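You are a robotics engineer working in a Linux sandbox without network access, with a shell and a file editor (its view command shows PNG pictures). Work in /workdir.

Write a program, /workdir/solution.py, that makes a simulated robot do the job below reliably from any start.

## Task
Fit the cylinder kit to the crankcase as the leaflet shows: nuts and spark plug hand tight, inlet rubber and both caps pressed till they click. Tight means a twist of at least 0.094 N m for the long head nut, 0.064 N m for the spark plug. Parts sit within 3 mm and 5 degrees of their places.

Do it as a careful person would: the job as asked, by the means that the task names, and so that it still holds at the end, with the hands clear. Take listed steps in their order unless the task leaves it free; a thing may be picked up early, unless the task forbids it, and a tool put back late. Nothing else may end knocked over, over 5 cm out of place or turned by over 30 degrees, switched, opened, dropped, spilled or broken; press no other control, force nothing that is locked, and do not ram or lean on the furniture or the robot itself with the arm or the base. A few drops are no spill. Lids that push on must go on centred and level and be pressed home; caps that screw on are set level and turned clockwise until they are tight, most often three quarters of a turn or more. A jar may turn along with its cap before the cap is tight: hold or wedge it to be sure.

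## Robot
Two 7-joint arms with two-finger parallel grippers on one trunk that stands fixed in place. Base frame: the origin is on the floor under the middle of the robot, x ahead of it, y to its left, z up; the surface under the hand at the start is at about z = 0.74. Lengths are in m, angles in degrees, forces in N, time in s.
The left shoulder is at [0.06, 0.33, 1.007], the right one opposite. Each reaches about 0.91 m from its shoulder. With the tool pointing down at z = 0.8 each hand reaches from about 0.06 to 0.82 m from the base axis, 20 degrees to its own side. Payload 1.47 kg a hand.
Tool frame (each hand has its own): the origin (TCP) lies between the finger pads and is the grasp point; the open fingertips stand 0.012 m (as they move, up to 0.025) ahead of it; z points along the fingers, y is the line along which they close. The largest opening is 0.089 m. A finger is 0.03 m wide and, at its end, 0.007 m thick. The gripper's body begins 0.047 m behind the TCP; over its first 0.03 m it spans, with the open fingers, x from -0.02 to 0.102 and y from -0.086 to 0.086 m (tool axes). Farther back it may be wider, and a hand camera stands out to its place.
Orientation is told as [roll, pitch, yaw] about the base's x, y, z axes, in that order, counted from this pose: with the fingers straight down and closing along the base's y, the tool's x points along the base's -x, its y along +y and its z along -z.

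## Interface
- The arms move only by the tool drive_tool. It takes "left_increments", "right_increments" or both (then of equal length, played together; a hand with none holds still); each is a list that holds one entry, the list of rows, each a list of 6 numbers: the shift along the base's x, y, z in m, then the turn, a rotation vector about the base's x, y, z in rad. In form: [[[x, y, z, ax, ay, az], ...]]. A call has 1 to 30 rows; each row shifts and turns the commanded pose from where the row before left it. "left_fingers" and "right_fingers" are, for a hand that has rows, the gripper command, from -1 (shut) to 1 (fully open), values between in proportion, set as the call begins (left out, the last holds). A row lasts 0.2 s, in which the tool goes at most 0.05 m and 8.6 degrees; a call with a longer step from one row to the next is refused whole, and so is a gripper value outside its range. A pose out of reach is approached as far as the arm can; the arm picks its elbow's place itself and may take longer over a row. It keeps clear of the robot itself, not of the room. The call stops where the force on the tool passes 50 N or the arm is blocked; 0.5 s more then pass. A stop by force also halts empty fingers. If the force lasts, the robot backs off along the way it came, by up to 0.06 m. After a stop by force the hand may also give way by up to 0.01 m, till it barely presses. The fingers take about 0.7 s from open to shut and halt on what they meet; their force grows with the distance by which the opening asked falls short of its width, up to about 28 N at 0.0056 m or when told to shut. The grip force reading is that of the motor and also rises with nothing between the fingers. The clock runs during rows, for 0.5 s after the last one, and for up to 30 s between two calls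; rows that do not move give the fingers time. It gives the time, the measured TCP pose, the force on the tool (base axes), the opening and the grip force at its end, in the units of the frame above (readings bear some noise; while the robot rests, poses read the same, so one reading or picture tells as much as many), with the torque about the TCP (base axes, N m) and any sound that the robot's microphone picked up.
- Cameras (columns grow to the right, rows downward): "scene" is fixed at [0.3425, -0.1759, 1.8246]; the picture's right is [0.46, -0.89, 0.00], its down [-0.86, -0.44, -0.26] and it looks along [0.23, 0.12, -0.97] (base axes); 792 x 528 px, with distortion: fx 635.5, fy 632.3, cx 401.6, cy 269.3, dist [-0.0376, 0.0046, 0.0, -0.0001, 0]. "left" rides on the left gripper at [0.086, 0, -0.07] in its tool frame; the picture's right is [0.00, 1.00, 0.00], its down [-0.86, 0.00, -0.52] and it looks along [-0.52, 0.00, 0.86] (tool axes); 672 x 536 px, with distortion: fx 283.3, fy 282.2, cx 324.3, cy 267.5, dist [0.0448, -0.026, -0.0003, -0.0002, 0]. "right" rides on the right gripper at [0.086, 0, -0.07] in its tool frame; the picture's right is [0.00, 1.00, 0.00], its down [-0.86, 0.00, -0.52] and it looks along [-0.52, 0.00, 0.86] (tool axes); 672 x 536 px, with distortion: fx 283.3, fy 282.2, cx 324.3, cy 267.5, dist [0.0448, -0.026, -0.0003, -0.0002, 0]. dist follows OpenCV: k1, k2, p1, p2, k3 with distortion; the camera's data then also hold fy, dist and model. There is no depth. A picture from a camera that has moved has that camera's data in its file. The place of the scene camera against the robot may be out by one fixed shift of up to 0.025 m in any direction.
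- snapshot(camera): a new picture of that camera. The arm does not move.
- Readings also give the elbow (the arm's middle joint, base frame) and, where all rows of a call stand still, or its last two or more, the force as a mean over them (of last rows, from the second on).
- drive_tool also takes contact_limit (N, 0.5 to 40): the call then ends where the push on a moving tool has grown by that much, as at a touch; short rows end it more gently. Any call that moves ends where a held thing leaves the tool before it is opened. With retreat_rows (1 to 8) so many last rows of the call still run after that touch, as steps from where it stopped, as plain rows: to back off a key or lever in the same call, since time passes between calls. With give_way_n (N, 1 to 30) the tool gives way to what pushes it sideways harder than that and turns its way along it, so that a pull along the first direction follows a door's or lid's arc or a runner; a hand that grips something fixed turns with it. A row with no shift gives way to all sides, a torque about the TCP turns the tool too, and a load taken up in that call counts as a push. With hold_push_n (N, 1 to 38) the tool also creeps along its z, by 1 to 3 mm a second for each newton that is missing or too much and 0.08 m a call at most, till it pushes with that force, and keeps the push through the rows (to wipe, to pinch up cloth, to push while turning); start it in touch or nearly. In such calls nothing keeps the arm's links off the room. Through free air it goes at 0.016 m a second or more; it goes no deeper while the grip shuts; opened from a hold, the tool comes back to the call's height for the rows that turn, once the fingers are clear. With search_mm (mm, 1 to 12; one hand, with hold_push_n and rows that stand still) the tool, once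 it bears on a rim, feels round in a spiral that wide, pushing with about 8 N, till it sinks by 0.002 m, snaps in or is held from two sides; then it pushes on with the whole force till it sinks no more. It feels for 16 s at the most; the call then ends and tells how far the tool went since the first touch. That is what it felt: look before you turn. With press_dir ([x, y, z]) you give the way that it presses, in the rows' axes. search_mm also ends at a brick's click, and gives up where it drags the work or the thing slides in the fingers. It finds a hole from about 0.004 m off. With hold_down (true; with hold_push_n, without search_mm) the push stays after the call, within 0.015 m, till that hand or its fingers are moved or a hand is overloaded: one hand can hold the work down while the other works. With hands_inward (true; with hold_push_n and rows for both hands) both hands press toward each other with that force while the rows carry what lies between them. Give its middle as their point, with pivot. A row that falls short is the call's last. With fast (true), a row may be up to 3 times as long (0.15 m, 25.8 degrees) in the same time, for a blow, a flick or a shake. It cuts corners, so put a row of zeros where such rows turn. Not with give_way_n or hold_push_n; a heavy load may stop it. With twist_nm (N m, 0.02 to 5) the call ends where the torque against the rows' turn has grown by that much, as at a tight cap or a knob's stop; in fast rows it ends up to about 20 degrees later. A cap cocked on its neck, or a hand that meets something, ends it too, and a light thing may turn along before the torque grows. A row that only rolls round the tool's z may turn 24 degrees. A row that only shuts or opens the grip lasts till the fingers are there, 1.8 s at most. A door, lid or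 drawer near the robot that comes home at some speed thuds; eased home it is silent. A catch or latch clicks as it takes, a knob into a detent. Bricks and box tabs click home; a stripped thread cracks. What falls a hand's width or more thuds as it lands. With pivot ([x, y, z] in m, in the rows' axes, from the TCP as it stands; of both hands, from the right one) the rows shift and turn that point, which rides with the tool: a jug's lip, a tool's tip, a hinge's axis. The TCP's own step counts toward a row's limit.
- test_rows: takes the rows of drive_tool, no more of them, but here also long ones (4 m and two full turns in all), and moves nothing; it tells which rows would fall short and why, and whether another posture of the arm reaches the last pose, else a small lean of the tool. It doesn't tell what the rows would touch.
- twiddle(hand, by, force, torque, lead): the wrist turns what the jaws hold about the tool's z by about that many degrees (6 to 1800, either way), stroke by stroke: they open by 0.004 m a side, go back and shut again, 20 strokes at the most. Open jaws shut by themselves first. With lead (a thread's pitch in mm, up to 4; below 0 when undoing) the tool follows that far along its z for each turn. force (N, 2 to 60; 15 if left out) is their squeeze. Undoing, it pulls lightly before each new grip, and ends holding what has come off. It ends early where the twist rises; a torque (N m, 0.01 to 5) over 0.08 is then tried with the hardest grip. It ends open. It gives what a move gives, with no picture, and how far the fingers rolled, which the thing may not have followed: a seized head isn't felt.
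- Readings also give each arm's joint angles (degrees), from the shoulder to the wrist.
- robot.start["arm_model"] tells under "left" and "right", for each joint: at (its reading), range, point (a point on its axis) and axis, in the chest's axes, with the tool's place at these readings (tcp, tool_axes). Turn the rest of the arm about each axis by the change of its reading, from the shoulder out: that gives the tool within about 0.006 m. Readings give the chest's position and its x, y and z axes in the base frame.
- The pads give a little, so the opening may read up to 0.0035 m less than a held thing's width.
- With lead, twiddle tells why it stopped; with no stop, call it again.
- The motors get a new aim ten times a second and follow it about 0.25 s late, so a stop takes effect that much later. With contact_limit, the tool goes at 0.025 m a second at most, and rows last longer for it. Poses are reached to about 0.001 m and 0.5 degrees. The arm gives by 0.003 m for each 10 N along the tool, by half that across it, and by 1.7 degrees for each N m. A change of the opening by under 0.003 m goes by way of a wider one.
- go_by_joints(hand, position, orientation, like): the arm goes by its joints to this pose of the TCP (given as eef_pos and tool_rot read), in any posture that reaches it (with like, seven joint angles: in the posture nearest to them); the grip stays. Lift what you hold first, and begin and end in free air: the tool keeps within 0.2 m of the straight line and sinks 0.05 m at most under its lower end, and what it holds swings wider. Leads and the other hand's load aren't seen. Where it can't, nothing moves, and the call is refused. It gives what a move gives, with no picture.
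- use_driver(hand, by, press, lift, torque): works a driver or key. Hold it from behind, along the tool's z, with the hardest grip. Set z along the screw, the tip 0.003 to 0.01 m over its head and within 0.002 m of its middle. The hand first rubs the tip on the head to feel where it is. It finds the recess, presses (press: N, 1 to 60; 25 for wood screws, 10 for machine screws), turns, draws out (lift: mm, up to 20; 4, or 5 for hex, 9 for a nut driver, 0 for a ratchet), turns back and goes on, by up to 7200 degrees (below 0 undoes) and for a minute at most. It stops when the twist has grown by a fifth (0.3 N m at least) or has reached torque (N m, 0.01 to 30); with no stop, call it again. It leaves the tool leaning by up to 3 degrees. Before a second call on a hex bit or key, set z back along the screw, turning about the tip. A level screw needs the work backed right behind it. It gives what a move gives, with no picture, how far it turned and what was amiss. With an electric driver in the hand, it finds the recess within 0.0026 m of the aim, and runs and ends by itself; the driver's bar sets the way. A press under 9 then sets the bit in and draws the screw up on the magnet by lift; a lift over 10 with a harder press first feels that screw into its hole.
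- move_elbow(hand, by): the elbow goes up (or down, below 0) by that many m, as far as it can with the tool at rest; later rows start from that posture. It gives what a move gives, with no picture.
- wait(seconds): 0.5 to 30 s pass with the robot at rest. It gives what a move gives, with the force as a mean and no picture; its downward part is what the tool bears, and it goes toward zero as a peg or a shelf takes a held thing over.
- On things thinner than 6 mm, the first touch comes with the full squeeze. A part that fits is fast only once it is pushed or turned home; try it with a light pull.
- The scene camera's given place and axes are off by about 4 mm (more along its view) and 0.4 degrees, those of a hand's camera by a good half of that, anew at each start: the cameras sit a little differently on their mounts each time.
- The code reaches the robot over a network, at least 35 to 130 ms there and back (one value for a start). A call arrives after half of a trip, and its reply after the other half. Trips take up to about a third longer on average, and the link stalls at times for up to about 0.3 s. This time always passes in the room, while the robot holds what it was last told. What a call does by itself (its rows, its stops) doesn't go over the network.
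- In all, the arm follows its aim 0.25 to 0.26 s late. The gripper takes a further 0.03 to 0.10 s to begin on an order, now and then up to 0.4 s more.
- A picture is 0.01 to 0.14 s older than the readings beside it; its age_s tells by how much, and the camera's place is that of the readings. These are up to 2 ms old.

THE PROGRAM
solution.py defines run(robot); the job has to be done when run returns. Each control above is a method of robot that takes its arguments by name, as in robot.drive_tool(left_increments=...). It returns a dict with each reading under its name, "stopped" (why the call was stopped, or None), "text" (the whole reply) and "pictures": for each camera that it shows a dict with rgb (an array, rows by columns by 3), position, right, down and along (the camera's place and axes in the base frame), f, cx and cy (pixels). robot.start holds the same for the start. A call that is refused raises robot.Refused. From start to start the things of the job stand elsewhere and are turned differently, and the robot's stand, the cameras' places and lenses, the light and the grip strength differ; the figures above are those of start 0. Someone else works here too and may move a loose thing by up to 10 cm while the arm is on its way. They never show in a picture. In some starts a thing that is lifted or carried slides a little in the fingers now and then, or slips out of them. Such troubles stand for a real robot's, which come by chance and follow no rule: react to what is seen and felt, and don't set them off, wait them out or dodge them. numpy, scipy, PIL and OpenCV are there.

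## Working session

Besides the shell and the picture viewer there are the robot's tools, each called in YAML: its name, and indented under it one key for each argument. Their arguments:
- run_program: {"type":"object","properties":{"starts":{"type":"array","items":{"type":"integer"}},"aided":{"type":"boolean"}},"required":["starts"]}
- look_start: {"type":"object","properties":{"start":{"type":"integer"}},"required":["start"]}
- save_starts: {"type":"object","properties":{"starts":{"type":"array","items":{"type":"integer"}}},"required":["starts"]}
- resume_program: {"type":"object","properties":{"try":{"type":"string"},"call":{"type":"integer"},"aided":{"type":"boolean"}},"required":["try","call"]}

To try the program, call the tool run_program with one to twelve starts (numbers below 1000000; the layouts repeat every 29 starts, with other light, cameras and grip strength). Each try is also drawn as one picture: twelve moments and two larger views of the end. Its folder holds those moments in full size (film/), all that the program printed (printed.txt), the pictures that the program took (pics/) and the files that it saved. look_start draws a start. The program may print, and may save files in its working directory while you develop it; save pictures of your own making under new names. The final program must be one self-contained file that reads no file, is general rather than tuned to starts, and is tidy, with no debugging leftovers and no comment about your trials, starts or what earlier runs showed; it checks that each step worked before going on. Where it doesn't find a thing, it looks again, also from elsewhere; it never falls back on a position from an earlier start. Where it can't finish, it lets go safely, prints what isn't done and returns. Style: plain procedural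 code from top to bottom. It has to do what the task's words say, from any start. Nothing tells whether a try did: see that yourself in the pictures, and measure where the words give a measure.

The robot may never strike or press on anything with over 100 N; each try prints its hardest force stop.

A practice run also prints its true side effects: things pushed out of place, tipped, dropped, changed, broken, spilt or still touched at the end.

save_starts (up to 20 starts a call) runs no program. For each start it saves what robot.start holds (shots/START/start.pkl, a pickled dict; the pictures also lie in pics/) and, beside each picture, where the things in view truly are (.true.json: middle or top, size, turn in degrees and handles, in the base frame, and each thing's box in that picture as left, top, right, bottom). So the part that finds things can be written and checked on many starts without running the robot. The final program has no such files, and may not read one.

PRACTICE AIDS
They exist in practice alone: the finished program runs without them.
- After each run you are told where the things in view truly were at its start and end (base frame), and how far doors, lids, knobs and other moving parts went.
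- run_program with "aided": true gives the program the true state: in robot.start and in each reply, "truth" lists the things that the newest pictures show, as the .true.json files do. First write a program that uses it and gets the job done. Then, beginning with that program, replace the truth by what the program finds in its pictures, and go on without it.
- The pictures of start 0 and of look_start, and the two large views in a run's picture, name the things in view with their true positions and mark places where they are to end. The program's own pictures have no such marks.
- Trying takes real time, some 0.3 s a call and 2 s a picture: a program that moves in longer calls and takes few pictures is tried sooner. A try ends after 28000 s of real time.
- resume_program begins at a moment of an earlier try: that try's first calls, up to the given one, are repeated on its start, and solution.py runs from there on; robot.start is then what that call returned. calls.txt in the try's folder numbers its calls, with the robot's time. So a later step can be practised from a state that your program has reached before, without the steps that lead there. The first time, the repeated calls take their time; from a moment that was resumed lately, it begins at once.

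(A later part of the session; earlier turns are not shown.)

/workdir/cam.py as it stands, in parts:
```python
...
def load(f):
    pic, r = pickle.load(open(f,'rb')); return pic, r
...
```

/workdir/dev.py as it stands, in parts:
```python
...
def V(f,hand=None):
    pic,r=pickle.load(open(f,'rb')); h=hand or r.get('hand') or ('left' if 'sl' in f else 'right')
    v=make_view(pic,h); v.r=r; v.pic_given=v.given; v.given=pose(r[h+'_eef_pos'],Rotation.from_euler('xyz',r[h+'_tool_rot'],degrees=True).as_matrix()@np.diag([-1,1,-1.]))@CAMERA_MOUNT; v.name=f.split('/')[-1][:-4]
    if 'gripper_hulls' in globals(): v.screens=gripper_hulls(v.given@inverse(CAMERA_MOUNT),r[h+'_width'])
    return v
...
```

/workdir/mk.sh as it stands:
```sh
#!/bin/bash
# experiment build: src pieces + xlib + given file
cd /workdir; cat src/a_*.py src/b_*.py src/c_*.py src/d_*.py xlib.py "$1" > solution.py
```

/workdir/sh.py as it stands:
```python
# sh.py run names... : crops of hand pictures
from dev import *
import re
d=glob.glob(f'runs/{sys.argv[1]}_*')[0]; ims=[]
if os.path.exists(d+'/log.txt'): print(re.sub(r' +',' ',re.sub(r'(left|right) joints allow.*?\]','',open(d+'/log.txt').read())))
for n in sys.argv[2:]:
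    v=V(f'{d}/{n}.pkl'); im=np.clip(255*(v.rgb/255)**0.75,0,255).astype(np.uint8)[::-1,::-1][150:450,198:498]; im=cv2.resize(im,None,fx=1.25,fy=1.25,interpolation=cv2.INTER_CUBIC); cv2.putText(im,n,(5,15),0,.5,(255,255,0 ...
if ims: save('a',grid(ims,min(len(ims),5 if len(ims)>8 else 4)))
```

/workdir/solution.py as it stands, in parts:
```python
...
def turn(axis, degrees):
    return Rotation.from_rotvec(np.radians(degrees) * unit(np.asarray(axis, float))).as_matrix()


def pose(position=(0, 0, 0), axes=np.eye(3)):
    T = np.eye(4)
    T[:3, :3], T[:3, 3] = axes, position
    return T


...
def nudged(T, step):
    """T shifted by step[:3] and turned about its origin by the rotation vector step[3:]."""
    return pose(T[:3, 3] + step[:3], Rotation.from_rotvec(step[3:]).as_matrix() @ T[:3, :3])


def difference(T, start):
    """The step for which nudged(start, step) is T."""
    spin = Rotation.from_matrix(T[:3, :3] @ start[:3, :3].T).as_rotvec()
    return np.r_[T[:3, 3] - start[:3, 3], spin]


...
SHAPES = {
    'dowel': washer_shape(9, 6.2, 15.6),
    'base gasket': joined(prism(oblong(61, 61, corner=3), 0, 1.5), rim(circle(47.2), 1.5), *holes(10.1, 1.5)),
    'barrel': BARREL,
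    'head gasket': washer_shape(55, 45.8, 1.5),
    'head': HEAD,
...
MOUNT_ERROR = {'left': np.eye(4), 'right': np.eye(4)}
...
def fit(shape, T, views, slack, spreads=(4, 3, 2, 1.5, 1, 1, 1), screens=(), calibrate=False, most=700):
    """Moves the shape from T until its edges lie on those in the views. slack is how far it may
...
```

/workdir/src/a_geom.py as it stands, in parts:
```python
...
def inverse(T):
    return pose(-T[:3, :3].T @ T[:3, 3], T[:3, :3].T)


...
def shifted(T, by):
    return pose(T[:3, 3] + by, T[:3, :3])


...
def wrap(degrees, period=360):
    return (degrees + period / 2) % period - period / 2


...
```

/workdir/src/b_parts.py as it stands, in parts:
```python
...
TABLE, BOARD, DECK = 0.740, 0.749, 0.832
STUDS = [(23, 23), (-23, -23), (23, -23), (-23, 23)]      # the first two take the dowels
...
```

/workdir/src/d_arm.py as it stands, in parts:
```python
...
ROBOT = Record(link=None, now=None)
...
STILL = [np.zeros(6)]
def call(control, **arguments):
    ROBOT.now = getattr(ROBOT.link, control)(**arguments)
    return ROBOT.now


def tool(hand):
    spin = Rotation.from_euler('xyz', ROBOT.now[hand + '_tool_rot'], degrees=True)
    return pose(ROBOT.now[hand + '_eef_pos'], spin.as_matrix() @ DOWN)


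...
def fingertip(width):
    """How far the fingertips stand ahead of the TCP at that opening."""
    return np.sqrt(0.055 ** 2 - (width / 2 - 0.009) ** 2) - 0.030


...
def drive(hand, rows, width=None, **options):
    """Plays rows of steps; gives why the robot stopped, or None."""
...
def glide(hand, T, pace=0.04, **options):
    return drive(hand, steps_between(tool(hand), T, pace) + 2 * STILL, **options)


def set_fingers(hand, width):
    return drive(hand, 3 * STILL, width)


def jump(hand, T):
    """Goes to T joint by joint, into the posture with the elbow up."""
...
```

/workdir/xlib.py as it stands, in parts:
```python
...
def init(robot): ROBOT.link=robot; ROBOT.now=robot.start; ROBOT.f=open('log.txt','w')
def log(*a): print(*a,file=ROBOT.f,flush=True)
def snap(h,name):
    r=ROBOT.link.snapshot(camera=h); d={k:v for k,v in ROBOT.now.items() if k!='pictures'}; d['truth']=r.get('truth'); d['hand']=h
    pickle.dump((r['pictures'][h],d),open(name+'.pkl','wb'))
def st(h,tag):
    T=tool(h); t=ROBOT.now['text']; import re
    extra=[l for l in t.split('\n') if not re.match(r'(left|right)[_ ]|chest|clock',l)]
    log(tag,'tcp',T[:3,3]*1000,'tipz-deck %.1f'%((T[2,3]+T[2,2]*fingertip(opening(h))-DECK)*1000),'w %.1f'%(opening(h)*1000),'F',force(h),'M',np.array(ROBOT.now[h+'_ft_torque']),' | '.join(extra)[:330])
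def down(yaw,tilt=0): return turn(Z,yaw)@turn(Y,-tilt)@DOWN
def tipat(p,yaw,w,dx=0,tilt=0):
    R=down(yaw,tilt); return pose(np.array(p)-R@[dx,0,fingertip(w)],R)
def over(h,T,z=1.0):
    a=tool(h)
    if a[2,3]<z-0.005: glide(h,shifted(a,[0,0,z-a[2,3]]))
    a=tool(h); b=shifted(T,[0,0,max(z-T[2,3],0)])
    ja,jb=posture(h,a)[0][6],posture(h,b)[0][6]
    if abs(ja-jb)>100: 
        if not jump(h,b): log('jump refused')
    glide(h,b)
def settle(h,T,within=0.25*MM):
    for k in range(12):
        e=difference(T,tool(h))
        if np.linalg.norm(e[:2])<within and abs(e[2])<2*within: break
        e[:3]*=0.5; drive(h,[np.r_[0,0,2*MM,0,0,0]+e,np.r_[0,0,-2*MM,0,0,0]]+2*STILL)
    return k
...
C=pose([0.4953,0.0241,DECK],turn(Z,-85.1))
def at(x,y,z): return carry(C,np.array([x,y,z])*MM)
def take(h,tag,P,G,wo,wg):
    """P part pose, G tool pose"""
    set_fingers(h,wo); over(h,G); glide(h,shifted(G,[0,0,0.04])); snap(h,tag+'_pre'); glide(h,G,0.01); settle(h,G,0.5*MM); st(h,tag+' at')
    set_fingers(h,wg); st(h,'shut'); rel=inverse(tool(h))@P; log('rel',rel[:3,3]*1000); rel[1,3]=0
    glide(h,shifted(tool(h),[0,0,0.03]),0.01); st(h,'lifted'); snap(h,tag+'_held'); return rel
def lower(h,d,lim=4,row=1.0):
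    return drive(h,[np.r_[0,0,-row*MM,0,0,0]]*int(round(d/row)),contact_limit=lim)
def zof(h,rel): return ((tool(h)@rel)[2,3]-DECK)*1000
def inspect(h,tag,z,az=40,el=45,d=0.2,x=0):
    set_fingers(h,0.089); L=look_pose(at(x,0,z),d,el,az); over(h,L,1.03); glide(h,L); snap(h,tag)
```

View /workdir/v/a.png

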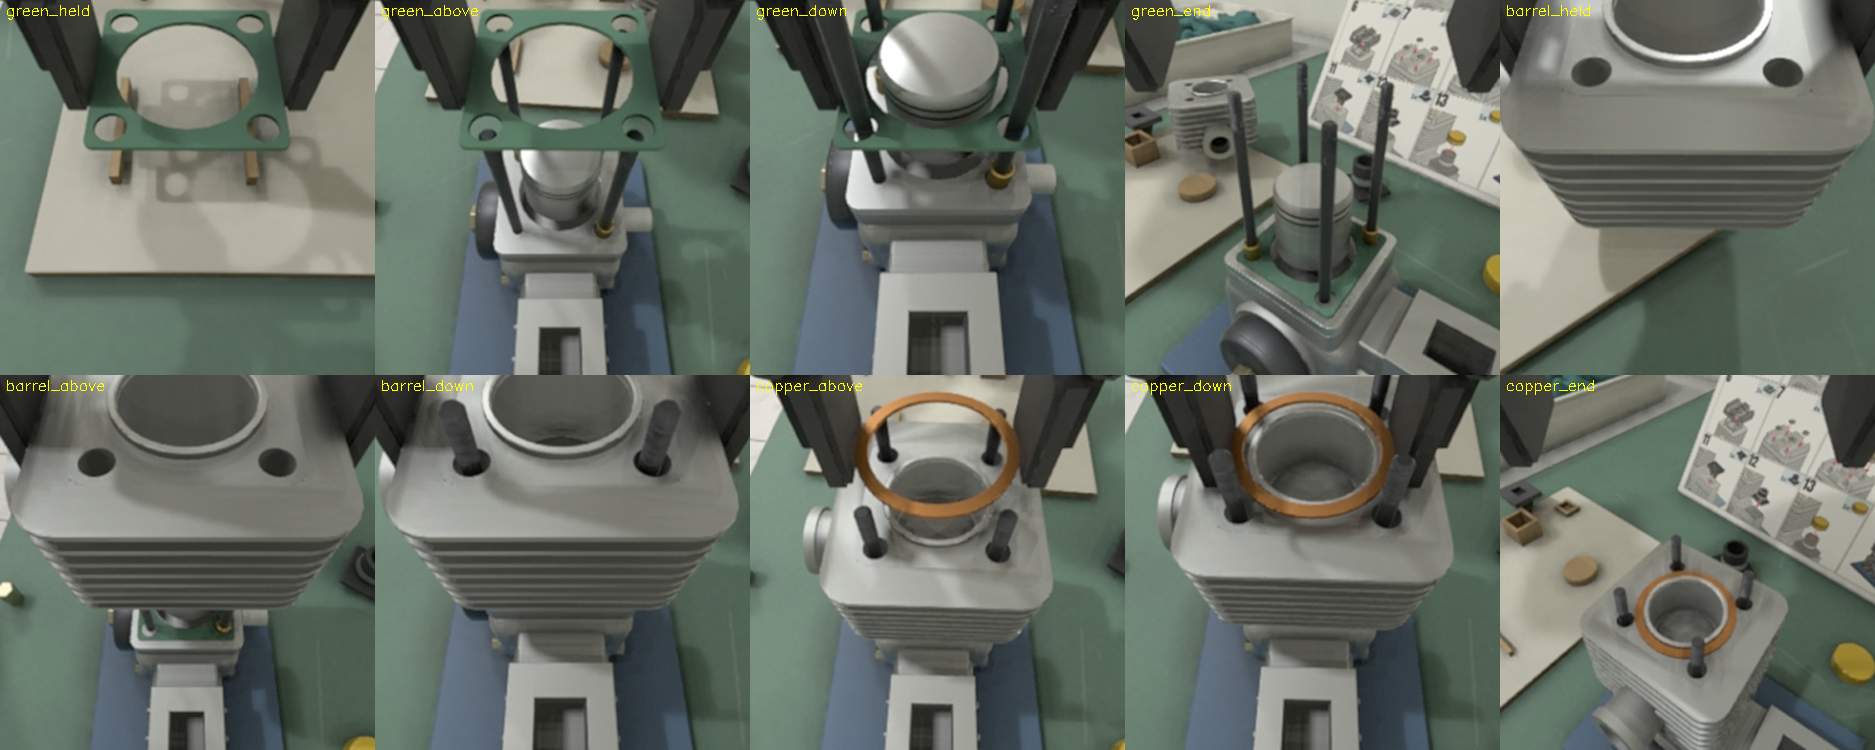

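```bash
cd /workdir
python3 -c "
from dev import *
M=pickle.load(open('m2.pkl','rb'))[2]
open('xlib.py','a').write('MOUNT_ERROR.update(%s)\n'%(', '.join('%s=nudged(np.eye(4),np.array(%s))'%(h,np.round(difference(M[h],np.eye(4)),6).tolist()) for h in M)))
MOUNT_ERROR.update(M)
vh=[V(f'runs/009_start20/cylihead{k}.pkl') for k in range(4)]
r=max((fit(SHAPES['head'],pose([0.5443,-0.179,0.7547],turn(X,a)@turn(Y,b)@turn(Z,-24.3)),vh,[3,3,3,5,5,3]) for a in(-5,0,5) for b in(-5,0,5)),key=lambda r:r[1]); print(r[1],np.round(difference(r[0],np.eye(4)),5).tolist())
"; tail -1 runs/015_start20/calls.txt
```

```text
0.6795666366630321 [0.54427, -0.179, 0.75453, 0.00732, -0.10731, -0.42263]
172 265.2 s snapshot
```

```bash
cd /workdir && cat > x3.py <<'EOF'
def run(robot):
    init(robot); h='right'
    glide('left',shifted(tool('left'),[0,0,0.05])); jump('left',pose([0.33,0.35,1.1],down(60)))
    P=nudged(np.eye(4),np.array([0.54427, -0.179, 0.75453, 0.00732, -0.10731, -0.42263]))
    rel=take(h,'head',P,P@tipat([0,0,0.016],-90,0.0258),0.033,0.0)
    T=C@pose([0,0,0.097])@inverse(rel); over(h,T,1.0); st(h,'over'); glide(h,T,0.01); settle(h,T); snap(h,'head_above')
    lower(h,34,6); st(h,'down %.1f'%zof(h,rel)); snap(h,'head_down')
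    drive(h,3*STILL,hold_push_n=6,search_mm=2); st(h,'search %.1f'%zof(h,rel))
    set_fingers(h,0.033); st(h,'open'); glide(h,shifted(tool(h),[0,0,0.04]),0.02); snap(h,'head_end')
    for k,(sx,sy) in enumerate(STUDS):
        P=pose([0.3952,-0.1598-0.042*k,0.7571]); tilt=0 if k<2 else -33
        R=down(-85.1,tilt); inset=np.array([0,0,fingertip(0.0148)-0.0025]) if k<2 else np.array([-0.011,0,fingertip(0.0148)-0.0025])
        rel=take(h,f'w{k}',P,pose(P[:3,3]+[0,0,0.0008]-R@inset,R),0.024,0.011)
        T=pose(at(sx+(0.9 if k==1 else 0),sy,100))@inverse(rel); over(h,T,1.0); glide(h,T,0.01); settle(h,T); snap(h,f'w{k}_above')
        lower(h,12,2,0.5); st(h,'down %.1f'%zof(h,rel))
        T=pose(at(sx+(0.9 if k==1 else 0),sy,zof(h,rel)+0.7))@inverse(rel)
        if k<2: log('settle',settle(h,T)); st(h,'at %.1f'%zof(h,rel))
        log('err',difference(tool(h),T)[:3]*1000)
        snap(h,f'w{k}_down'); set_fingers(h,0.021); st(h,'open'); glide(h,shifted(tool(h),[0,0,0.04]),0.02); snap(h,f'w{k}_end')
    inspect(h,'end',90,az=-60,el=80,d=0.16)
EOF
./mk.sh x3.py
```

```text
(no output)
```

resume_program:
  try: "015_start20"
  call: 172
  aided: true

```text
start 20: the program ran to its end; ended at 513 s after 164 calls; force stops 0; side effects: none; picture: runs/016_start20/film.png
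truly, at the start (base frame, m): crankcase stand middle [0.498, -0.004, 0.833], turned -85.0 degrees; hollow dowel middle [0.355, 0.275, 0.757], turned 18.0 degrees; hollow dowel middle [0.432, 0.399, 0.748], turned -173.0 degrees; green base gasket middle [0.408, 0.207, 0.758], turned -89.0 degrees; cylinder barrel middle [0.598, 0.257, 0.791], turned -32.0 degrees; copper head gasket middle [0.456, 0.322, 0.758], turned -89.0 degrees; cylinder head middle [0.543, -0.179, 0.767], turned -24.0 degrees; head washer middle [0.395, -0.16, 0.758], turned -90.0 degrees; head washer middle [0.395, -0.202, 0.758], turned -90.0 degrees; head washer middle [0.395, -0.244, 0.758], turned -90.0 degrees; head washer middle [0.395, -0.286, 0.758], turned -90.0 degrees; reed valve block middle [0.56, 0.369, 0.765], turned -89.0 degrees; long head nut middle [0.325, -0.214, 0.753], turned -136.0 degrees; long head nut middle [0.324, -0.047, 0.753], turned 165.0 degrees; long head nut middle [0.675, -0.133, 0.753], turned 23.0 degrees; long head nut middle [0.337, 0.038, 0.753], turned -88.0 degrees
truly, at the end (base frame, m): crankcase stand middle [0.498, -0.004, 0.833], turned -85.0 degrees; cylinder barrel middle [0.485, 0.023, 0.861], turned -86.0 degrees; copper head gasket middle [0.495, 0.024, 0.901], turned -86.0 degrees; cylinder head middle [0.495, 0.024, 0.915], turned -86.0 degrees; head washer middle [0.52, 0.003, 0.917], turned -94.0 degrees; head washer middle [0.47, 0.046, 0.917], turned -90.0 degrees; head washer middle [0.474, 0.0, 0.917], turned -93.0 degrees; head washer middle [0.387, -0.283, 0.755], turned -96.0 degrees; reed valve block middle [0.56, 0.369, 0.765], turned -89.0 degrees; long head nut middle [0.325, -0.214, 0.753], turned -136.0 degrees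; long head nut middle [0.324, -0.047, 0.753], turned 165.0 degrees; long head nut middle [0.675, -0.133, 0.753], turned 23.0 degrees; long head nut middle [0.337, 0.038, 0.753], turned -88.0 degrees; spark plug middle [0.429, -0.324, 0.781], turned 80.0 degrees; red plug cap middle [0.653, -0.414, 0.765], turned 123.0 degrees; inlet rubber middle [0.66, 0.089, 0.76], turned -118.0 degrees
```

```bash
cd /workdir && python3 sh.py 016 head_held head_above head_end w0_held w0_down w1_down w2_above w2_down w3_down end
```

```text
head at tcp [ 539.6 -178.1 795.4] tipz-deck -60.9 w 33.0 F [ 0.2 -0.1 -0.4] M [ 0. 0. -0.01] 
shut tcp [ 539.7 -178.1 795.5] tipz-deck -61.2 w 25.9 F [ 0.4 0.6 -0.2] M [0. 0.01 0.04] 
rel [-0.11 0.52 41.23]
lifted tcp [ 539.2 -178.1 824.3] tipz-deck -32.4 w 25.9 F [ 0.2 0.2 -3. ] M [-0.05 -0.02 -0.03] 
over tcp [497. 23.4 997.7] tipz-deck 140.8 w 25.9 F [-0.6 -0.4 -3.5] M [ 0.03 0.01 -0.01] 
down 69.8 tcp [495.7 24.1 943. ] tipz-deck 86.1 w 25.9 F [ 0.7 0.9 -2.4] M [ 0. -0.01 0.06] stopped in row 4 (right hand): the force on the tool changed by as much as was asked; the commanded pose now lies on the row's line, as far along as the tool got
search 68.9 tcp [492.4 23. 942.1] tipz-deck 85.2 w 25.9 F [ 1.6 1.5 -0.3] M [ 0. -0.06 0. ] the right tool went since the first touch: [-0.003, -0.001, -0.0008] | stopped in row 3 (right hand): it sank and bears again, or is held from two sides; the commanded pose is now the measured one
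open tcp [492.5 23. 942.1] tipz-deck 85.6 w 32.9 F [-0.4 0.5 0.3] M [-0.05 0.01 -0.01] 
w0 at tcp [ 395.4 -159.8 781.2] tipz-deck -75.7 w 23.6 F [ 0.1 -0.6 -0.3] M [0.01 0.01 0. ] 
shut tcp [ 395.4 -159.8 781.2] tipz-deck -75.8 w 14.8 F [-0.1 0.8 0. ] M [0. 0. 0.] 
rel [-0.15 -0.16 24.1 ]
lifted tcp [ 394.7 -161.3 811.1] tipz-deck -45.9 w 14.8 F [-0.3 0.2 -0.4] M [-0.03 0.01 0. ] 
down 96.8 tcp [520.2 3. 952.9] tipz-deck 95.9 w 14.8 F [-0.4 0.6 1. ] M [-0.04 -0.03 -0.01] stopped in row 11 (right hand): the force on the tool changed by as much as was asked; the commanded pose now lies on the row's line, as far along as the tool got
settle 1
at 97.3 tcp [520.3 3. 953.4] tipz-deck 96.4 w 14.8 F [-0.3 0. 0. ] M [0. 0.02 0.02] 
err [ 0.08 -0.13 -0.2 ]
open tcp [520.3 3. 953.4] tipz-deck 96.4 w 20.4 F [-0.3 0.3 -0.2] M [-0.02 0.02 0. ] 
w1 at tcp [ 395.1 -201.5 779.8] tipz-deck -77.1 w 24.5 F [0.6 1.2 0.3] M [ 0. -0.01 -0.01] 
shut tcp [ 395. -201.5 779.8] tipz-deck -77.2 w 14.9 F [-0.1 -0.1 0.3] M [-0.01 -0.02 -0.03] 
rel [-0.32 0.13 22.7 ]
lifted tcp [ 395.7 -201.2 809.5] tipz-deck -47.5 w 14.9 F [ 0.3 -0.2 0.4] M [-0.01 0. -0.01] 
down 98.0 tcp [470.5 44.3 952.7] tipz-deck 95.7 w 14.9 F [0.7 0.8 1.3] M [-0.02 0.01 0. ] stopped in row 8 (right hand): the force on the tool changed by as much as was asked; the commanded pose now lies on the row's line, as far along as the tool got
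settle 4
at 98.5 tcp [470.2 44.4 953.2] tipz-deck 96.2 w 14.9 F [ 0.1 0.2 -0.1] M [ 0.02 0.02 -0.02] 
err [-0.23 -0.07 -0.2 ]
open tcp [470.3 44.4 953.3] tipz-deck 96.3 w 21.2 F [-0.5 0. -0.4] M [0.01 0. 0. ] 
w2 at tcp [ 395.4 -246.8 783.3] tipz-deck -69.6 w 24.1 F [ 0.5 0.1 -1.1] M [ 0.02 -0.01 0.03] 
shut tcp [ 395.4 -246.8 783.4] tipz-deck -69.5 w 14.7 F [ 0.3 0.1 -0.1] M [-0.01 0.03 0.02] 
rel [-11.84 0.23 23.67]
lifted tcp [ 395.5 -246.4 812.3] tipz-deck -40.6 w 14.7 F [ 0.5 -0.2 0.1] M [ 0. -0.01 0.02] 
down 90.7 tcp [474.3 -3.2 949. ] tipz-deck 96.1 w 14.7 F [-0.6 -0.7 0.7] M [ 0. 0. -0.02] stopped in row 20 (right hand): the force on the tool changed by as much as was asked; the commanded pose now lies on the row's line, as far along as the tool got
err [-0.48 0.56 -0.7 ]
open tcp [474.7 -2.8 949.1] tipz-deck 96.2 w 20.2 F [-0.8 -0.4 -0.1] M [ 0. 0.03 -0.01] 
w3 at tcp [ 396.1 -289.1 783.7] tipz-deck -69.2 w 24.5 F [-0.4 -0.3 20.7] M [-0.76 -0.72 -0.02] 
shut tcp [ 396.5 -289.5 784.1] tipz-deck -68.8 w 14.5 F [ 0.3 -1.3 22.2] M [-0.79 -0.67 0.02] 
rel [-11.53 -0.83 24.72]
lifted tcp [ 390.3 -287.1 789.5] tipz-deck -63.1 w 10.4 F [-1. -0.3 0.3] M [-0.01 -0.01 0.02] stopped in row 4 (right hand): the held thing left the tool; the commanded pose is now the measured one
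down 89.4 tcp [516.9 45.2 948.4] tipz-deck 95.6 w 10.4 F [ 0.1 -0.4 0.9] M [ 0.02 0. -0.02] stopped in row 24 (right hand): the force on the tool changed by as much as was asked; the commanded pose now lies on the row's line, as far along as the tool got
err [ 0.18 -0.01 -0.72]
open tcp [516.9 45.2 948.6] tipz-deck 95.7 w 20.6 F [ 0.4 -0.7 0.7] M [-0.04 -0.01 0.01] 
```

View /workdir/v/a.png

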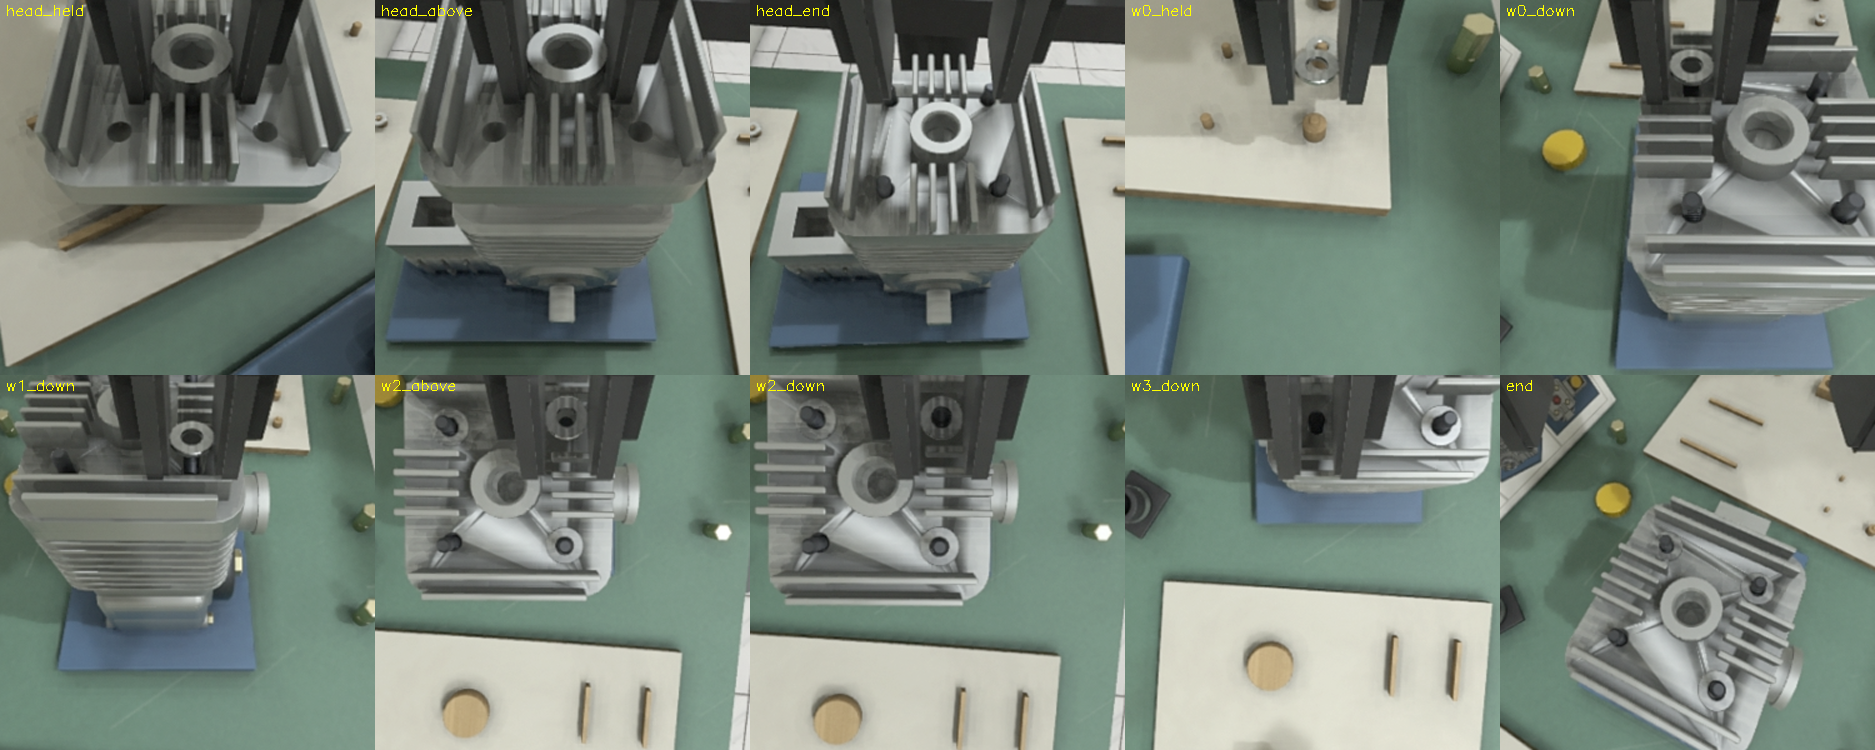

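```bash
cd /workdir
cat > x4.py <<'EOF'
def tw(h,**k):
    call('twiddle',hand=h,**k); st(h,'twiddle %s'%k); log({a:b for a,b in ROBOT.now.items() if not a.startswith(('left','right','chest','text','pictures','truth'))})
def run(robot):
    init(robot); h='right'
    for k,(p,yaw) in enumerate((([0.3376,0.0383,TABLE],-88),([0.325,-0.214,TABLE],-136))):
        P=pose(p); yaw=yaw+90; yaw=-60+wrap(yaw+60,60)
        rel=take(h,f'n{k}',P,tipat(P[:3,3]+[0,0,0.0145],yaw,0.013),0.026,0.008)
        T=pose(at(*STUDS[k],98),turn(Z,0))@inverse(rel); over(h,T,1.0); glide(h,T,0.01); settle(h,T); snap(h,f'n{k}_above')
        lower(h,14,3,0.5); st(h,'down %.1f'%zof(h,rel)); snap(h,f'n{k}_down')
        if k==1: drive(h,3*STILL,hold_push_n=4,search_mm=2); st(h,'search %.1f'%zof(h,rel))
        for i in range(5):
            tw(h,by=360 if k==0 else 1800,lead=1,force=15,torque=0.15); log('z',zof(h,rel)); snap(h,f'n{k}_t{i}')
            if ROBOT.now['stopped']: break
        glide(h,shifted(tool(h),[0,0,0.04]),0.02); snap(h,f'n{k}_end')
    inspect(h,'end',90,az=-60,el=40,d=0.18)
EOF
./mk.sh x4.py; tail -1 runs/016_start20/calls.txt
```

```text
336 513.4 s snapshot
```

resume_program:
  try: "016_start20"
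  call: 336
  aided: true

```text
start 20: the program ran to its end; ended at 845 s after 62 calls; force stops 0; side effects: none; picture: runs/017_start20/film.png
truly, at the start (base frame, m): crankcase stand middle [0.498, -0.004, 0.833], turned -85.0 degrees; hollow dowel middle [0.355, 0.275, 0.757], turned 18.0 degrees; hollow dowel middle [0.432, 0.399, 0.748], turned -173.0 degrees; green base gasket middle [0.408, 0.207, 0.758], turned -89.0 degrees; cylinder barrel middle [0.598, 0.257, 0.791], turned -32.0 degrees; copper head gasket middle [0.456, 0.322, 0.758], turned -89.0 degrees; cylinder head middle [0.543, -0.179, 0.767], turned -24.0 degrees; head washer middle [0.395, -0.16, 0.758], turned -90.0 degrees; head washer middle [0.395, -0.202, 0.758], turned -90.0 degrees; head washer middle [0.395, -0.244, 0.758], turned -90.0 degrees; head washer middle [0.395, -0.286, 0.758], turned -90.0 degrees; reed valve block middle [0.56, 0.369, 0.765], turned -89.0 degrees; long head nut middle [0.325, -0.214, 0.753], turned -136.0 degrees; long head nut middle [0.324, -0.047, 0.753], turned 165.0 degrees; long head nut middle [0.675, -0.133, 0.753], turned 23.0 degrees; long head nut middle [0.337, 0.038, 0.753], turned -88.0 degrees
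truly, at the end (base frame, m): crankcase stand middle [0.498, -0.004, 0.833], turned -85.0 degrees; cylinder barrel middle [0.485, 0.023, 0.861], turned -86.0 degrees; copper head gasket middle [0.495, 0.024, 0.901], turned -85.0 degrees; cylinder head middle [0.495, 0.024, 0.915], turned -85.0 degrees; head washer middle [0.52, 0.003, 0.917], turned -94.0 degrees; head washer middle [0.47, 0.045, 0.916], turned -73.0 degrees; head washer middle [0.474, -0.001, 0.917], turned -89.0 degrees; head washer middle [0.517, 0.049, 0.917], turned -105.0 degrees; reed valve block middle [0.56, 0.369, 0.765], turned -89.0 degrees; long head nut middle [0.471, 0.045, 0.931], turned -89.0 degrees; long head nut middle [0.324, -0.047, 0.753], turned 165.0 degrees; long head nut middle [0.675, -0.133, 0.753], turned 23.0 degrees; long head nut middle [0.52, 0.003, 0.932], turned -89.0 degrees; spark plug middle [0.43, -0.325, 0.781], turned 80.0 degrees; red plug cap middle [0.653, -0.414, 0.765], turned 123.0 degrees; inlet rubber middle [0.66, 0.089, 0.76], turned -118.0 degrees
```

```bash
cd /workdir && python3 sh.py 017 n0_held n0_above n0_down n0_t0 n0_end n1_down n1_t0 end
```

```text
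n0 at tcp [337.6 38.5 779.1] tipz-deck -77.8 w 25.6 F [-0.5 0.9 -0.6] M [ 0.01 -0.01 -0.01] 
shut tcp [337.6 38.5 779.3] tipz-deck -77.6 w 12.8 F [-0.3 0.1 0.2] M [-0.02 0. 0.01] 
rel [-0.03 -0.11 39.3 ]
lifted tcp [336.4 39.1 809.6] tipz-deck -47.3 w 12.8 F [ 0.4 -0.5 0.2] M [0.03 0.01 0. ] 
down 91.3 tcp [520.3 3. 962.6] tipz-deck 105.7 w 12.8 F [-0.8 1. -0.1] M [ 0.03 0. -0.01] stopped in row 12 (right hand): the force on the tool changed by as much as was asked; the commanded pose now lies on the row's line, as far along as the tool got
twiddle {'by': 360, 'lead': 1, 'force': 15, 'torque': 0.15} tcp [520. 3.6 961.8] tipz-deck 104.8 w 20.1 F [ 0.3 -0.1 0.2] M [ 0. -0.02 0.02] fingers rolled: 360.0 | strokes: 3
{'stopped': None, 'clock': 559.1, 'fingers rolled': 360.0, 'strokes': 3}
z 90.50151738998946
twiddle {'by': 360, 'lead': 1, 'force': 15, 'torque': 0.15} tcp [520.3 2.9 961. ] tipz-deck 104.0 w 20.1 F [ 0.2 0.5 -0.5] M [0.02 0.03 0.03] fingers rolled: 360.0 | strokes: 3
{'stopped': None, 'clock': 585.2, 'fingers rolled': 360.0, 'strokes': 3}
z 89.7009161999639
twiddle {'by': 360, 'lead': 1, 'force': 15, 'torque': 0.15} tcp [520.3 3. 959.6] tipz-deck 102.6 w 20.1 F [ 0. -0.1 0.2] M [0. 0.02 0. ] fingers rolled: 360.0 | strokes: 3
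{'stopped': None, 'clock': 612.5, 'fingers rolled': 360.0, 'strokes': 3}
z 88.30145753542473
twiddle {'by': 360, 'lead': 1, 'force': 15, 'torque': 0.15} tcp [520. 3.4 958.8] tipz-deck 101.8 w 20.1 F [-0.1 -0.4 0.5] M [ 0.04 -0.05 0.01] fingers rolled: 360.0 | strokes: 3
{'stopped': None, 'clock': 638.9, 'fingers rolled': 360.0, 'strokes': 3}
z 87.50061429074508
twiddle {'by': 360, 'lead': 1, 'force': 15, 'torque': 0.15} tcp [520. 3.5 957.6] tipz-deck 100.6 w 20.1 F [ 0.4 -0.2 -0.7] M [-0.01 -0.03 -0.02] fingers rolled: 360.0 | strokes: 3
{'stopped': None, 'clock': 665.1, 'fingers rolled': 360.0, 'strokes': 3}
z 86.30241520481474
n1 at tcp [ 324.7 -214. 779.5] tipz-deck -77.4 w 25.7 F [ 0.3 -1. 0.3] M [ 0. -0.01 0.03] 
shut tcp [ 324.7 -214. 779.5] tipz-deck -77.4 w 13.3 F [ 1.1 0.2 -0.5] M [-0.03 -0.01 -0.01] 
rel [-0.41 0.22 39.5 ]
lifted tcp [ 324.6 -213.7 810. ] tipz-deck -46.9 w 13.3 F [0.2 0.3 0.3] M [ 0. -0.05 0. ] 
down 91.3 tcp [470.6 45. 962.8] tipz-deck 105.9 w 13.3 F [ 0. 0.8 -0.8] M [-0.02 0.01 -0.01] stopped in row 16 (right hand): the force on the tool changed by as much as was asked; the commanded pose now lies on the row's line, as far along as the tool got
search 91.1 tcp [470.7 45. 962.6] tipz-deck 105.7 w 13.3 F [-0.7 0.7 0.9] M [-0.04 0.06 -0.01] the right tool went since the first touch: [0.0, 0.0, -0.0002] | stopped in row 3 (right hand): it sank and bears again, or is held from two sides; the commanded pose is now the measured one
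twiddle {'by': 1800, 'lead': 1, 'force': 15, 'torque': 0.15} tcp [470.9 45.2 959.5] tipz-deck 102.5 w 19.9 F [-0.8 1.1 0.4] M [-0.01 0. -0.02] fingers rolled: 1150.0 | strokes: 7
{'stopped': None, 'clock': 763.5, 'fingers rolled': 1150.0, 'strokes': 7}
z 88.01018789394877
twiddle {'by': 1800, 'lead': 1, 'force': 15, 'torque': 0.15} tcp [470.5 44.7 956.2] tipz-deck 99.2 w 19.9 F [-0.5 0.1 -0.3] M [-0.01 0.05 0.01] fingers rolled: 954.0 | strokes: 8 | stopped: the twist at the wrist rose to the torque asked for
{'stopped': 'the twist at the wrist rose to the torque asked for', 'clock': 836.2, 'fingers rolled': 954.0, 'strokes': 8}
z 84.70258893354776
```

View /workdir/v/a.png

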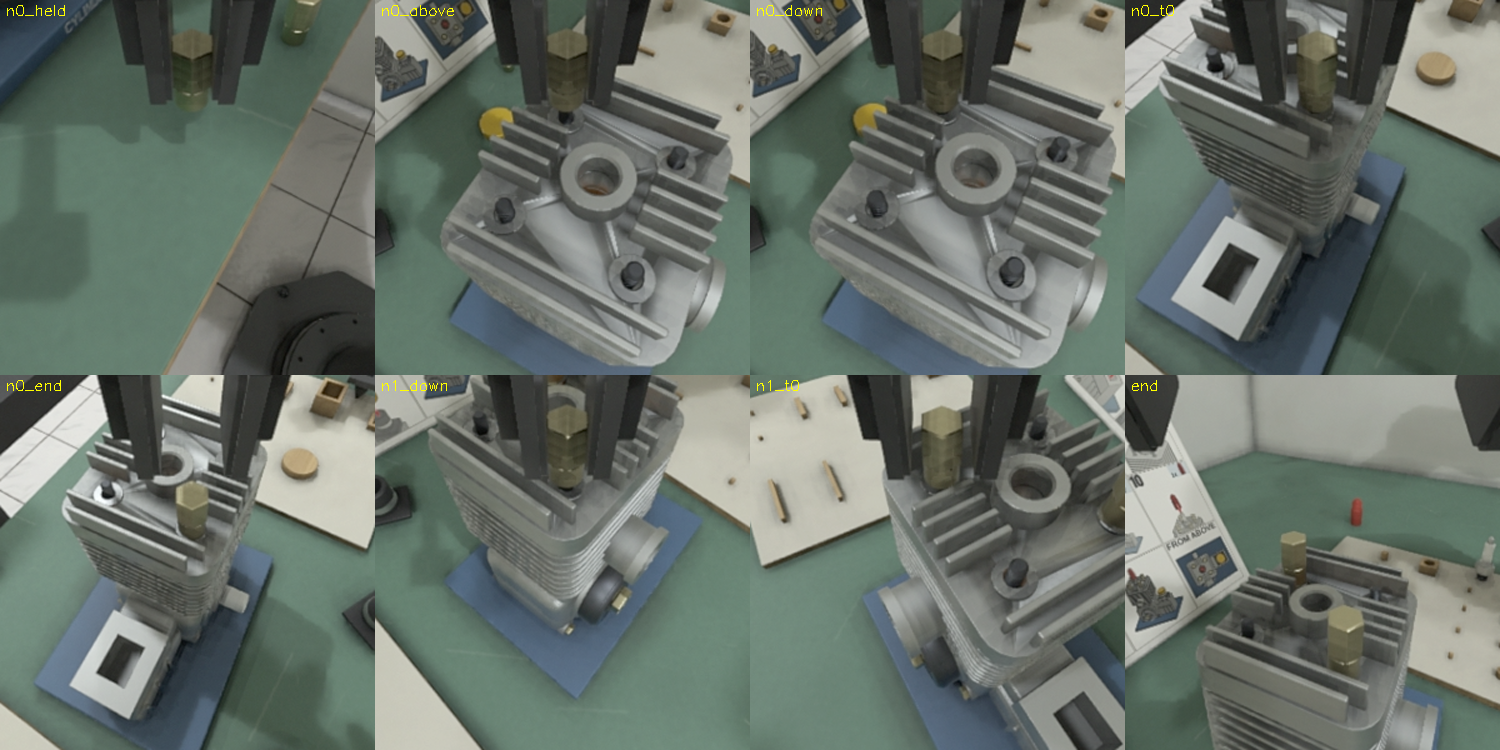

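```bash
cd /workdir
cat >> xlib.py <<'EOF'
def tw(h,**k):
    call('twiddle',hand=h,**k); st(h,'twiddle')
EOF
cat > x5.py <<'EOF'
def run(robot):
    init(robot); h='right'
    set_fingers(h,0.022); T=tipat(at(*STUDS[0],100.6),-60,0.013); over(h,T,1.0); glide(h,T,0.01); settle(h,T)
    tw(h,by=1800,lead=1,force=15,torque=0.15); tw(h,by=90,lead=1,force=15,torque=0.15)
    glide(h,shifted(tool(h),[0,0,0.04]),0.02)
    P=pose([0.4305,-0.3250,BOARD])
    rel=take(h,'plug',P,tipat(P[:3,3]+[0,0,0.035],-85,0.012),0.026,0.007)
    T=pose(at(0,0,99))@inverse(rel); over(h,T,1.03); glide(h,T,0.01); settle(h,T); snap(h,'plug_above')
    lower(h,14,3,0.5); st(h,'down %.1f'%zof(h,rel)); snap(h,'plug_down')
    for i in range(4):
        tw(h,by=1800,lead=1.25,force=15,torque=0.12); log('z',zof(h,rel)); snap(h,f'plug_t{i}')
        if ROBOT.now['stopped']: break
    glide(h,shifted(tool(h),[0,0,0.045]),0.02); snap(h,'plug_end')
    P=pose([0.653,-0.414,TABLE])
    rel=take(h,'red',P,tipat(P[:3,3]+[0,0,0.012],-85,0.0207),0.034,0.0)
    T=pose(at(0,0,152))@inverse(rel); over(h,T,T[2,3]); glide(h,T,0.01); settle(h,T); snap(h,'red_above')
    for lim in(3,8,15):
        lower(h,40,lim,2); st(h,'down %.1f'%zof(h,rel)); snap(h,f'red_down{lim}')
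        if 'click' in ROBOT.now['text']: break
    set_fingers(h,0.034); glide(h,shifted(tool(h),[0,0,0.045]),0.02); snap(h,'red_end')
    glide(h,pose([0.38,-0.25,1.08],down(-60)))
    h='left'
    P=pose([0.5597,0.369,0.7735],turn(Z,-89.6))
    rel=take(h,'reed',P,P@tipat([0,0,0.0015],180,0.038),0.052,0.0)
    T=C@pose([0.082,0,0.012])@inverse(rel); over(h,T,1.08); glide(h,T,0.02); settle(h,T); snap(h,'reed_above')
    lower(h,32,4,2); st(h,'down %.1f'%zof(h,rel)); snap(h,'reed_down')
    set_fingers(h,0.05); glide(h,shifted(tool(h),[0,0,0.06]),0.02); snap(h,'reed_end')
    glide(h,shifted(tool(h),[0,0,1.08-tool(h)[2,3]]))
EOF
./mk.sh x5.py; tail -1 runs/017_start20/calls.txt
```

```text
398 845.4 s snapshot
```

```bash
cd /workdir && sed -i 's/P@tipat(\[0,0,0.0015\],180,0.038)/P@tipat([0.010,0,0.0015],180,0.038)/' x5.py && ./mk.sh x5.py
```

```text
(no output)
```

resume_program:
  try: "017_start20"
  call: 398
  aided: true

```text
start 20: the program ran to its end; ended at 1161 s after 120 calls; force stops 0; side effects: none; picture: runs/018_start20/film.png
truly, at the start (base frame, m): crankcase stand middle [0.498, -0.004, 0.833], turned -85.0 degrees; hollow dowel middle [0.355, 0.275, 0.757], turned 18.0 degrees; hollow dowel middle [0.432, 0.399, 0.748], turned -173.0 degrees; green base gasket middle [0.408, 0.207, 0.758], turned -89.0 degrees; cylinder barrel middle [0.598, 0.257, 0.791], turned -32.0 degrees; copper head gasket middle [0.456, 0.322, 0.758], turned -89.0 degrees; cylinder head middle [0.543, -0.179, 0.767], turned -24.0 degrees; head washer middle [0.395, -0.16, 0.758], turned -90.0 degrees; head washer middle [0.395, -0.202, 0.758], turned -90.0 degrees; head washer middle [0.395, -0.244, 0.758], turned -90.0 degrees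; head washer middle [0.395, -0.286, 0.758], turned -90.0 degrees; reed valve block middle [0.56, 0.369, 0.765], turned -89.0 degrees; long head nut middle [0.325, -0.214, 0.753], turned -136.0 degrees; long head nut middle [0.324, -0.047, 0.753], turned 165.0 degrees; long head nut middle [0.675, -0.133, 0.753], turned 23.0 degrees; long head nut middle [0.337, 0.038, 0.753], turned -88.0 degrees
truly, at the end (base frame, m): crankcase stand middle [0.498, -0.004, 0.833], turned -85.0 degrees; green base gasket middle [0.495, 0.024, 0.833], turned -85.0 degrees; cylinder barrel middle [0.485, 0.023, 0.861], turned -86.0 degrees; cylinder head middle [0.495, 0.024, 0.914], turned -86.0 degrees; reed valve block middle [0.502, -0.057, 0.808], turned -85.0 degrees; long head nut middle [0.324, -0.047, 0.753], turned 165.0 degrees; long head nut middle [0.675, -0.133, 0.753], turned 23.0 degrees; inlet rubber middle [0.66, 0.089, 0.76], turned -118.0 degrees; yellow dust cap middle [0.635, -0.062, 0.746], turned 30.0 degrees; head parts board middle [0.502, -0.238, 0.751], turned -90.0 degrees; cylinder kit leaflet middle [0.82, 0.028, 0.873], turned -94.0 degrees
```

```bash
cd /workdir; python3 sh.py 018 plug_held plug_above plug_down plug_end red_held red_above red_end reed_held reed_down reed_end | sed 's/; the commanded pose.*//'
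```

```text
twiddle tcp [520.2 3. 957.4] tipz-deck 100.4 w 19.9 F [-0.8 0.8 -1.2] M [-0.01 0.01 -0.01] fingers rolled: 269.0 | strokes: 4 | stopped: the twist at the wrist rose to the torque asked for
twiddle tcp [520.2 3. 957.4] tipz-deck 100.4 w 19.9 F [ 0.8 -0.1 0.9] M [-0.03 0. -0.01] fingers rolled: 2.0 | strokes: 2 | stopped: the twist at the wrist rose to the torque asked for
plug at tcp [ 430.8 -325.3 808.6] tipz-deck -48.2 w 26.2 F [-0.7 0. -0.3] M [ 0.01 0.02 -0.01] 
shut tcp [ 430.8 -325.3 808.6] tipz-deck -48.3 w 12.1 F [-0.3 -0.7 -0.2] M [-0.03 -0.02 -0.02] 
rel [ 0.43 -0.17 59.6 ]
lifted tcp [ 429.9 -325.3 838.9] tipz-deck -18.0 w 12.1 F [ 0.4 0.5 -0.5] M [0. 0. 0.02] 
down 96.0 tcp [495.4 23.4 987.6] tipz-deck 130.7 w 12.1 F [ 0. -0.9 0.4] M [ 0.02 0.04 -0.01] stopped in row 10 (right hand): the force on the tool changed by as much as was asked
twiddle tcp [494.7 23.7 985.1] tipz-deck 128.1 w 18.9 F [-0.2 0.1 0.4] M [-0.01 -0.03 0.01] fingers rolled: 1110.0 | strokes: 7
z 93.50018244776226
twiddle tcp [494.2 23.2 982.3] tipz-deck 125.3 w 18.9 F [-0.3 1.4 0. ] M [ 0. 0.01 -0.02] fingers rolled: 577.0 | strokes: 6 | stopped: the twist at the wrist rose to the torque asked for
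z 90.70188417564096
red at tcp [ 652.8 -414.1 777. ] tipz-deck -79.4 w 34.1 F [-0.3 0. 0.1] M [0.01 0.02 0.01] 
shut tcp [ 652.8 -414.1 776.8] tipz-deck -80.2 w 20.8 F [ 0.2 -0.4 0.1] M [-0.03 0. -0.01] 
rel [ 0.27 0.08 36.8 ]
lifted tcp [ 653.1 -414.2 807.7] tipz-deck -49.3 w 20.8 F [0.9 0. 0.5] M [-0.01 0.01 0.01] 
down 136.6 tcp [ 494.9 23.7 1005.4] tipz-deck 148.4 w 20.8 F [-0.3 -0.1 -0.6] M [-0.01 -0.01 0.01] stopped in row 10 (right hand): the force on the tool changed by as much as was asked
down 119.7 tcp [494.9 24.4 988.5] tipz-deck 131.5 w 20.8 F [-0.5 -0.5 0.7] M [ 0. -0.02 0. ] stopped in row 13 (right hand): the force on the tool changed by as much as was asked
down 103.5 tcp [494.3 26.3 972.3] tipz-deck 115.3 w 20.8 F [-1.8 1.1 1.8] M [0.04 0.1 0.02] heard: snap | stopped in row 15 (right hand): the force on the tool changed by as much as was asked
reed at tcp [560. 358.8 799.6] tipz-deck -54.7 w 52.0 F [-0.6 0. 0.7] M [0.01 0.01 0.03] 
shut tcp [560. 358.9 799.7] tipz-deck -56.4 w 38.1 F [-0.5 -0.3 -0.5] M [ 0.01 -0.03 0.02] 
rel [-10.01 0.23 26.24]
lifted tcp [559.7 359.7 829.5] tipz-deck -26.6 w 38.1 F [-0.7 0. -0.7] M [ 0.01 0. -0.01] 
down -12.9 tcp [503.4 -67.8 845.3] tipz-deck -10.8 w 38.1 F [-0.7 -0.2 -1. ] M [ 0.03 0.01 -0.01] stopped in row 14 (left hand): the force on the tool changed by as much as was asked
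```

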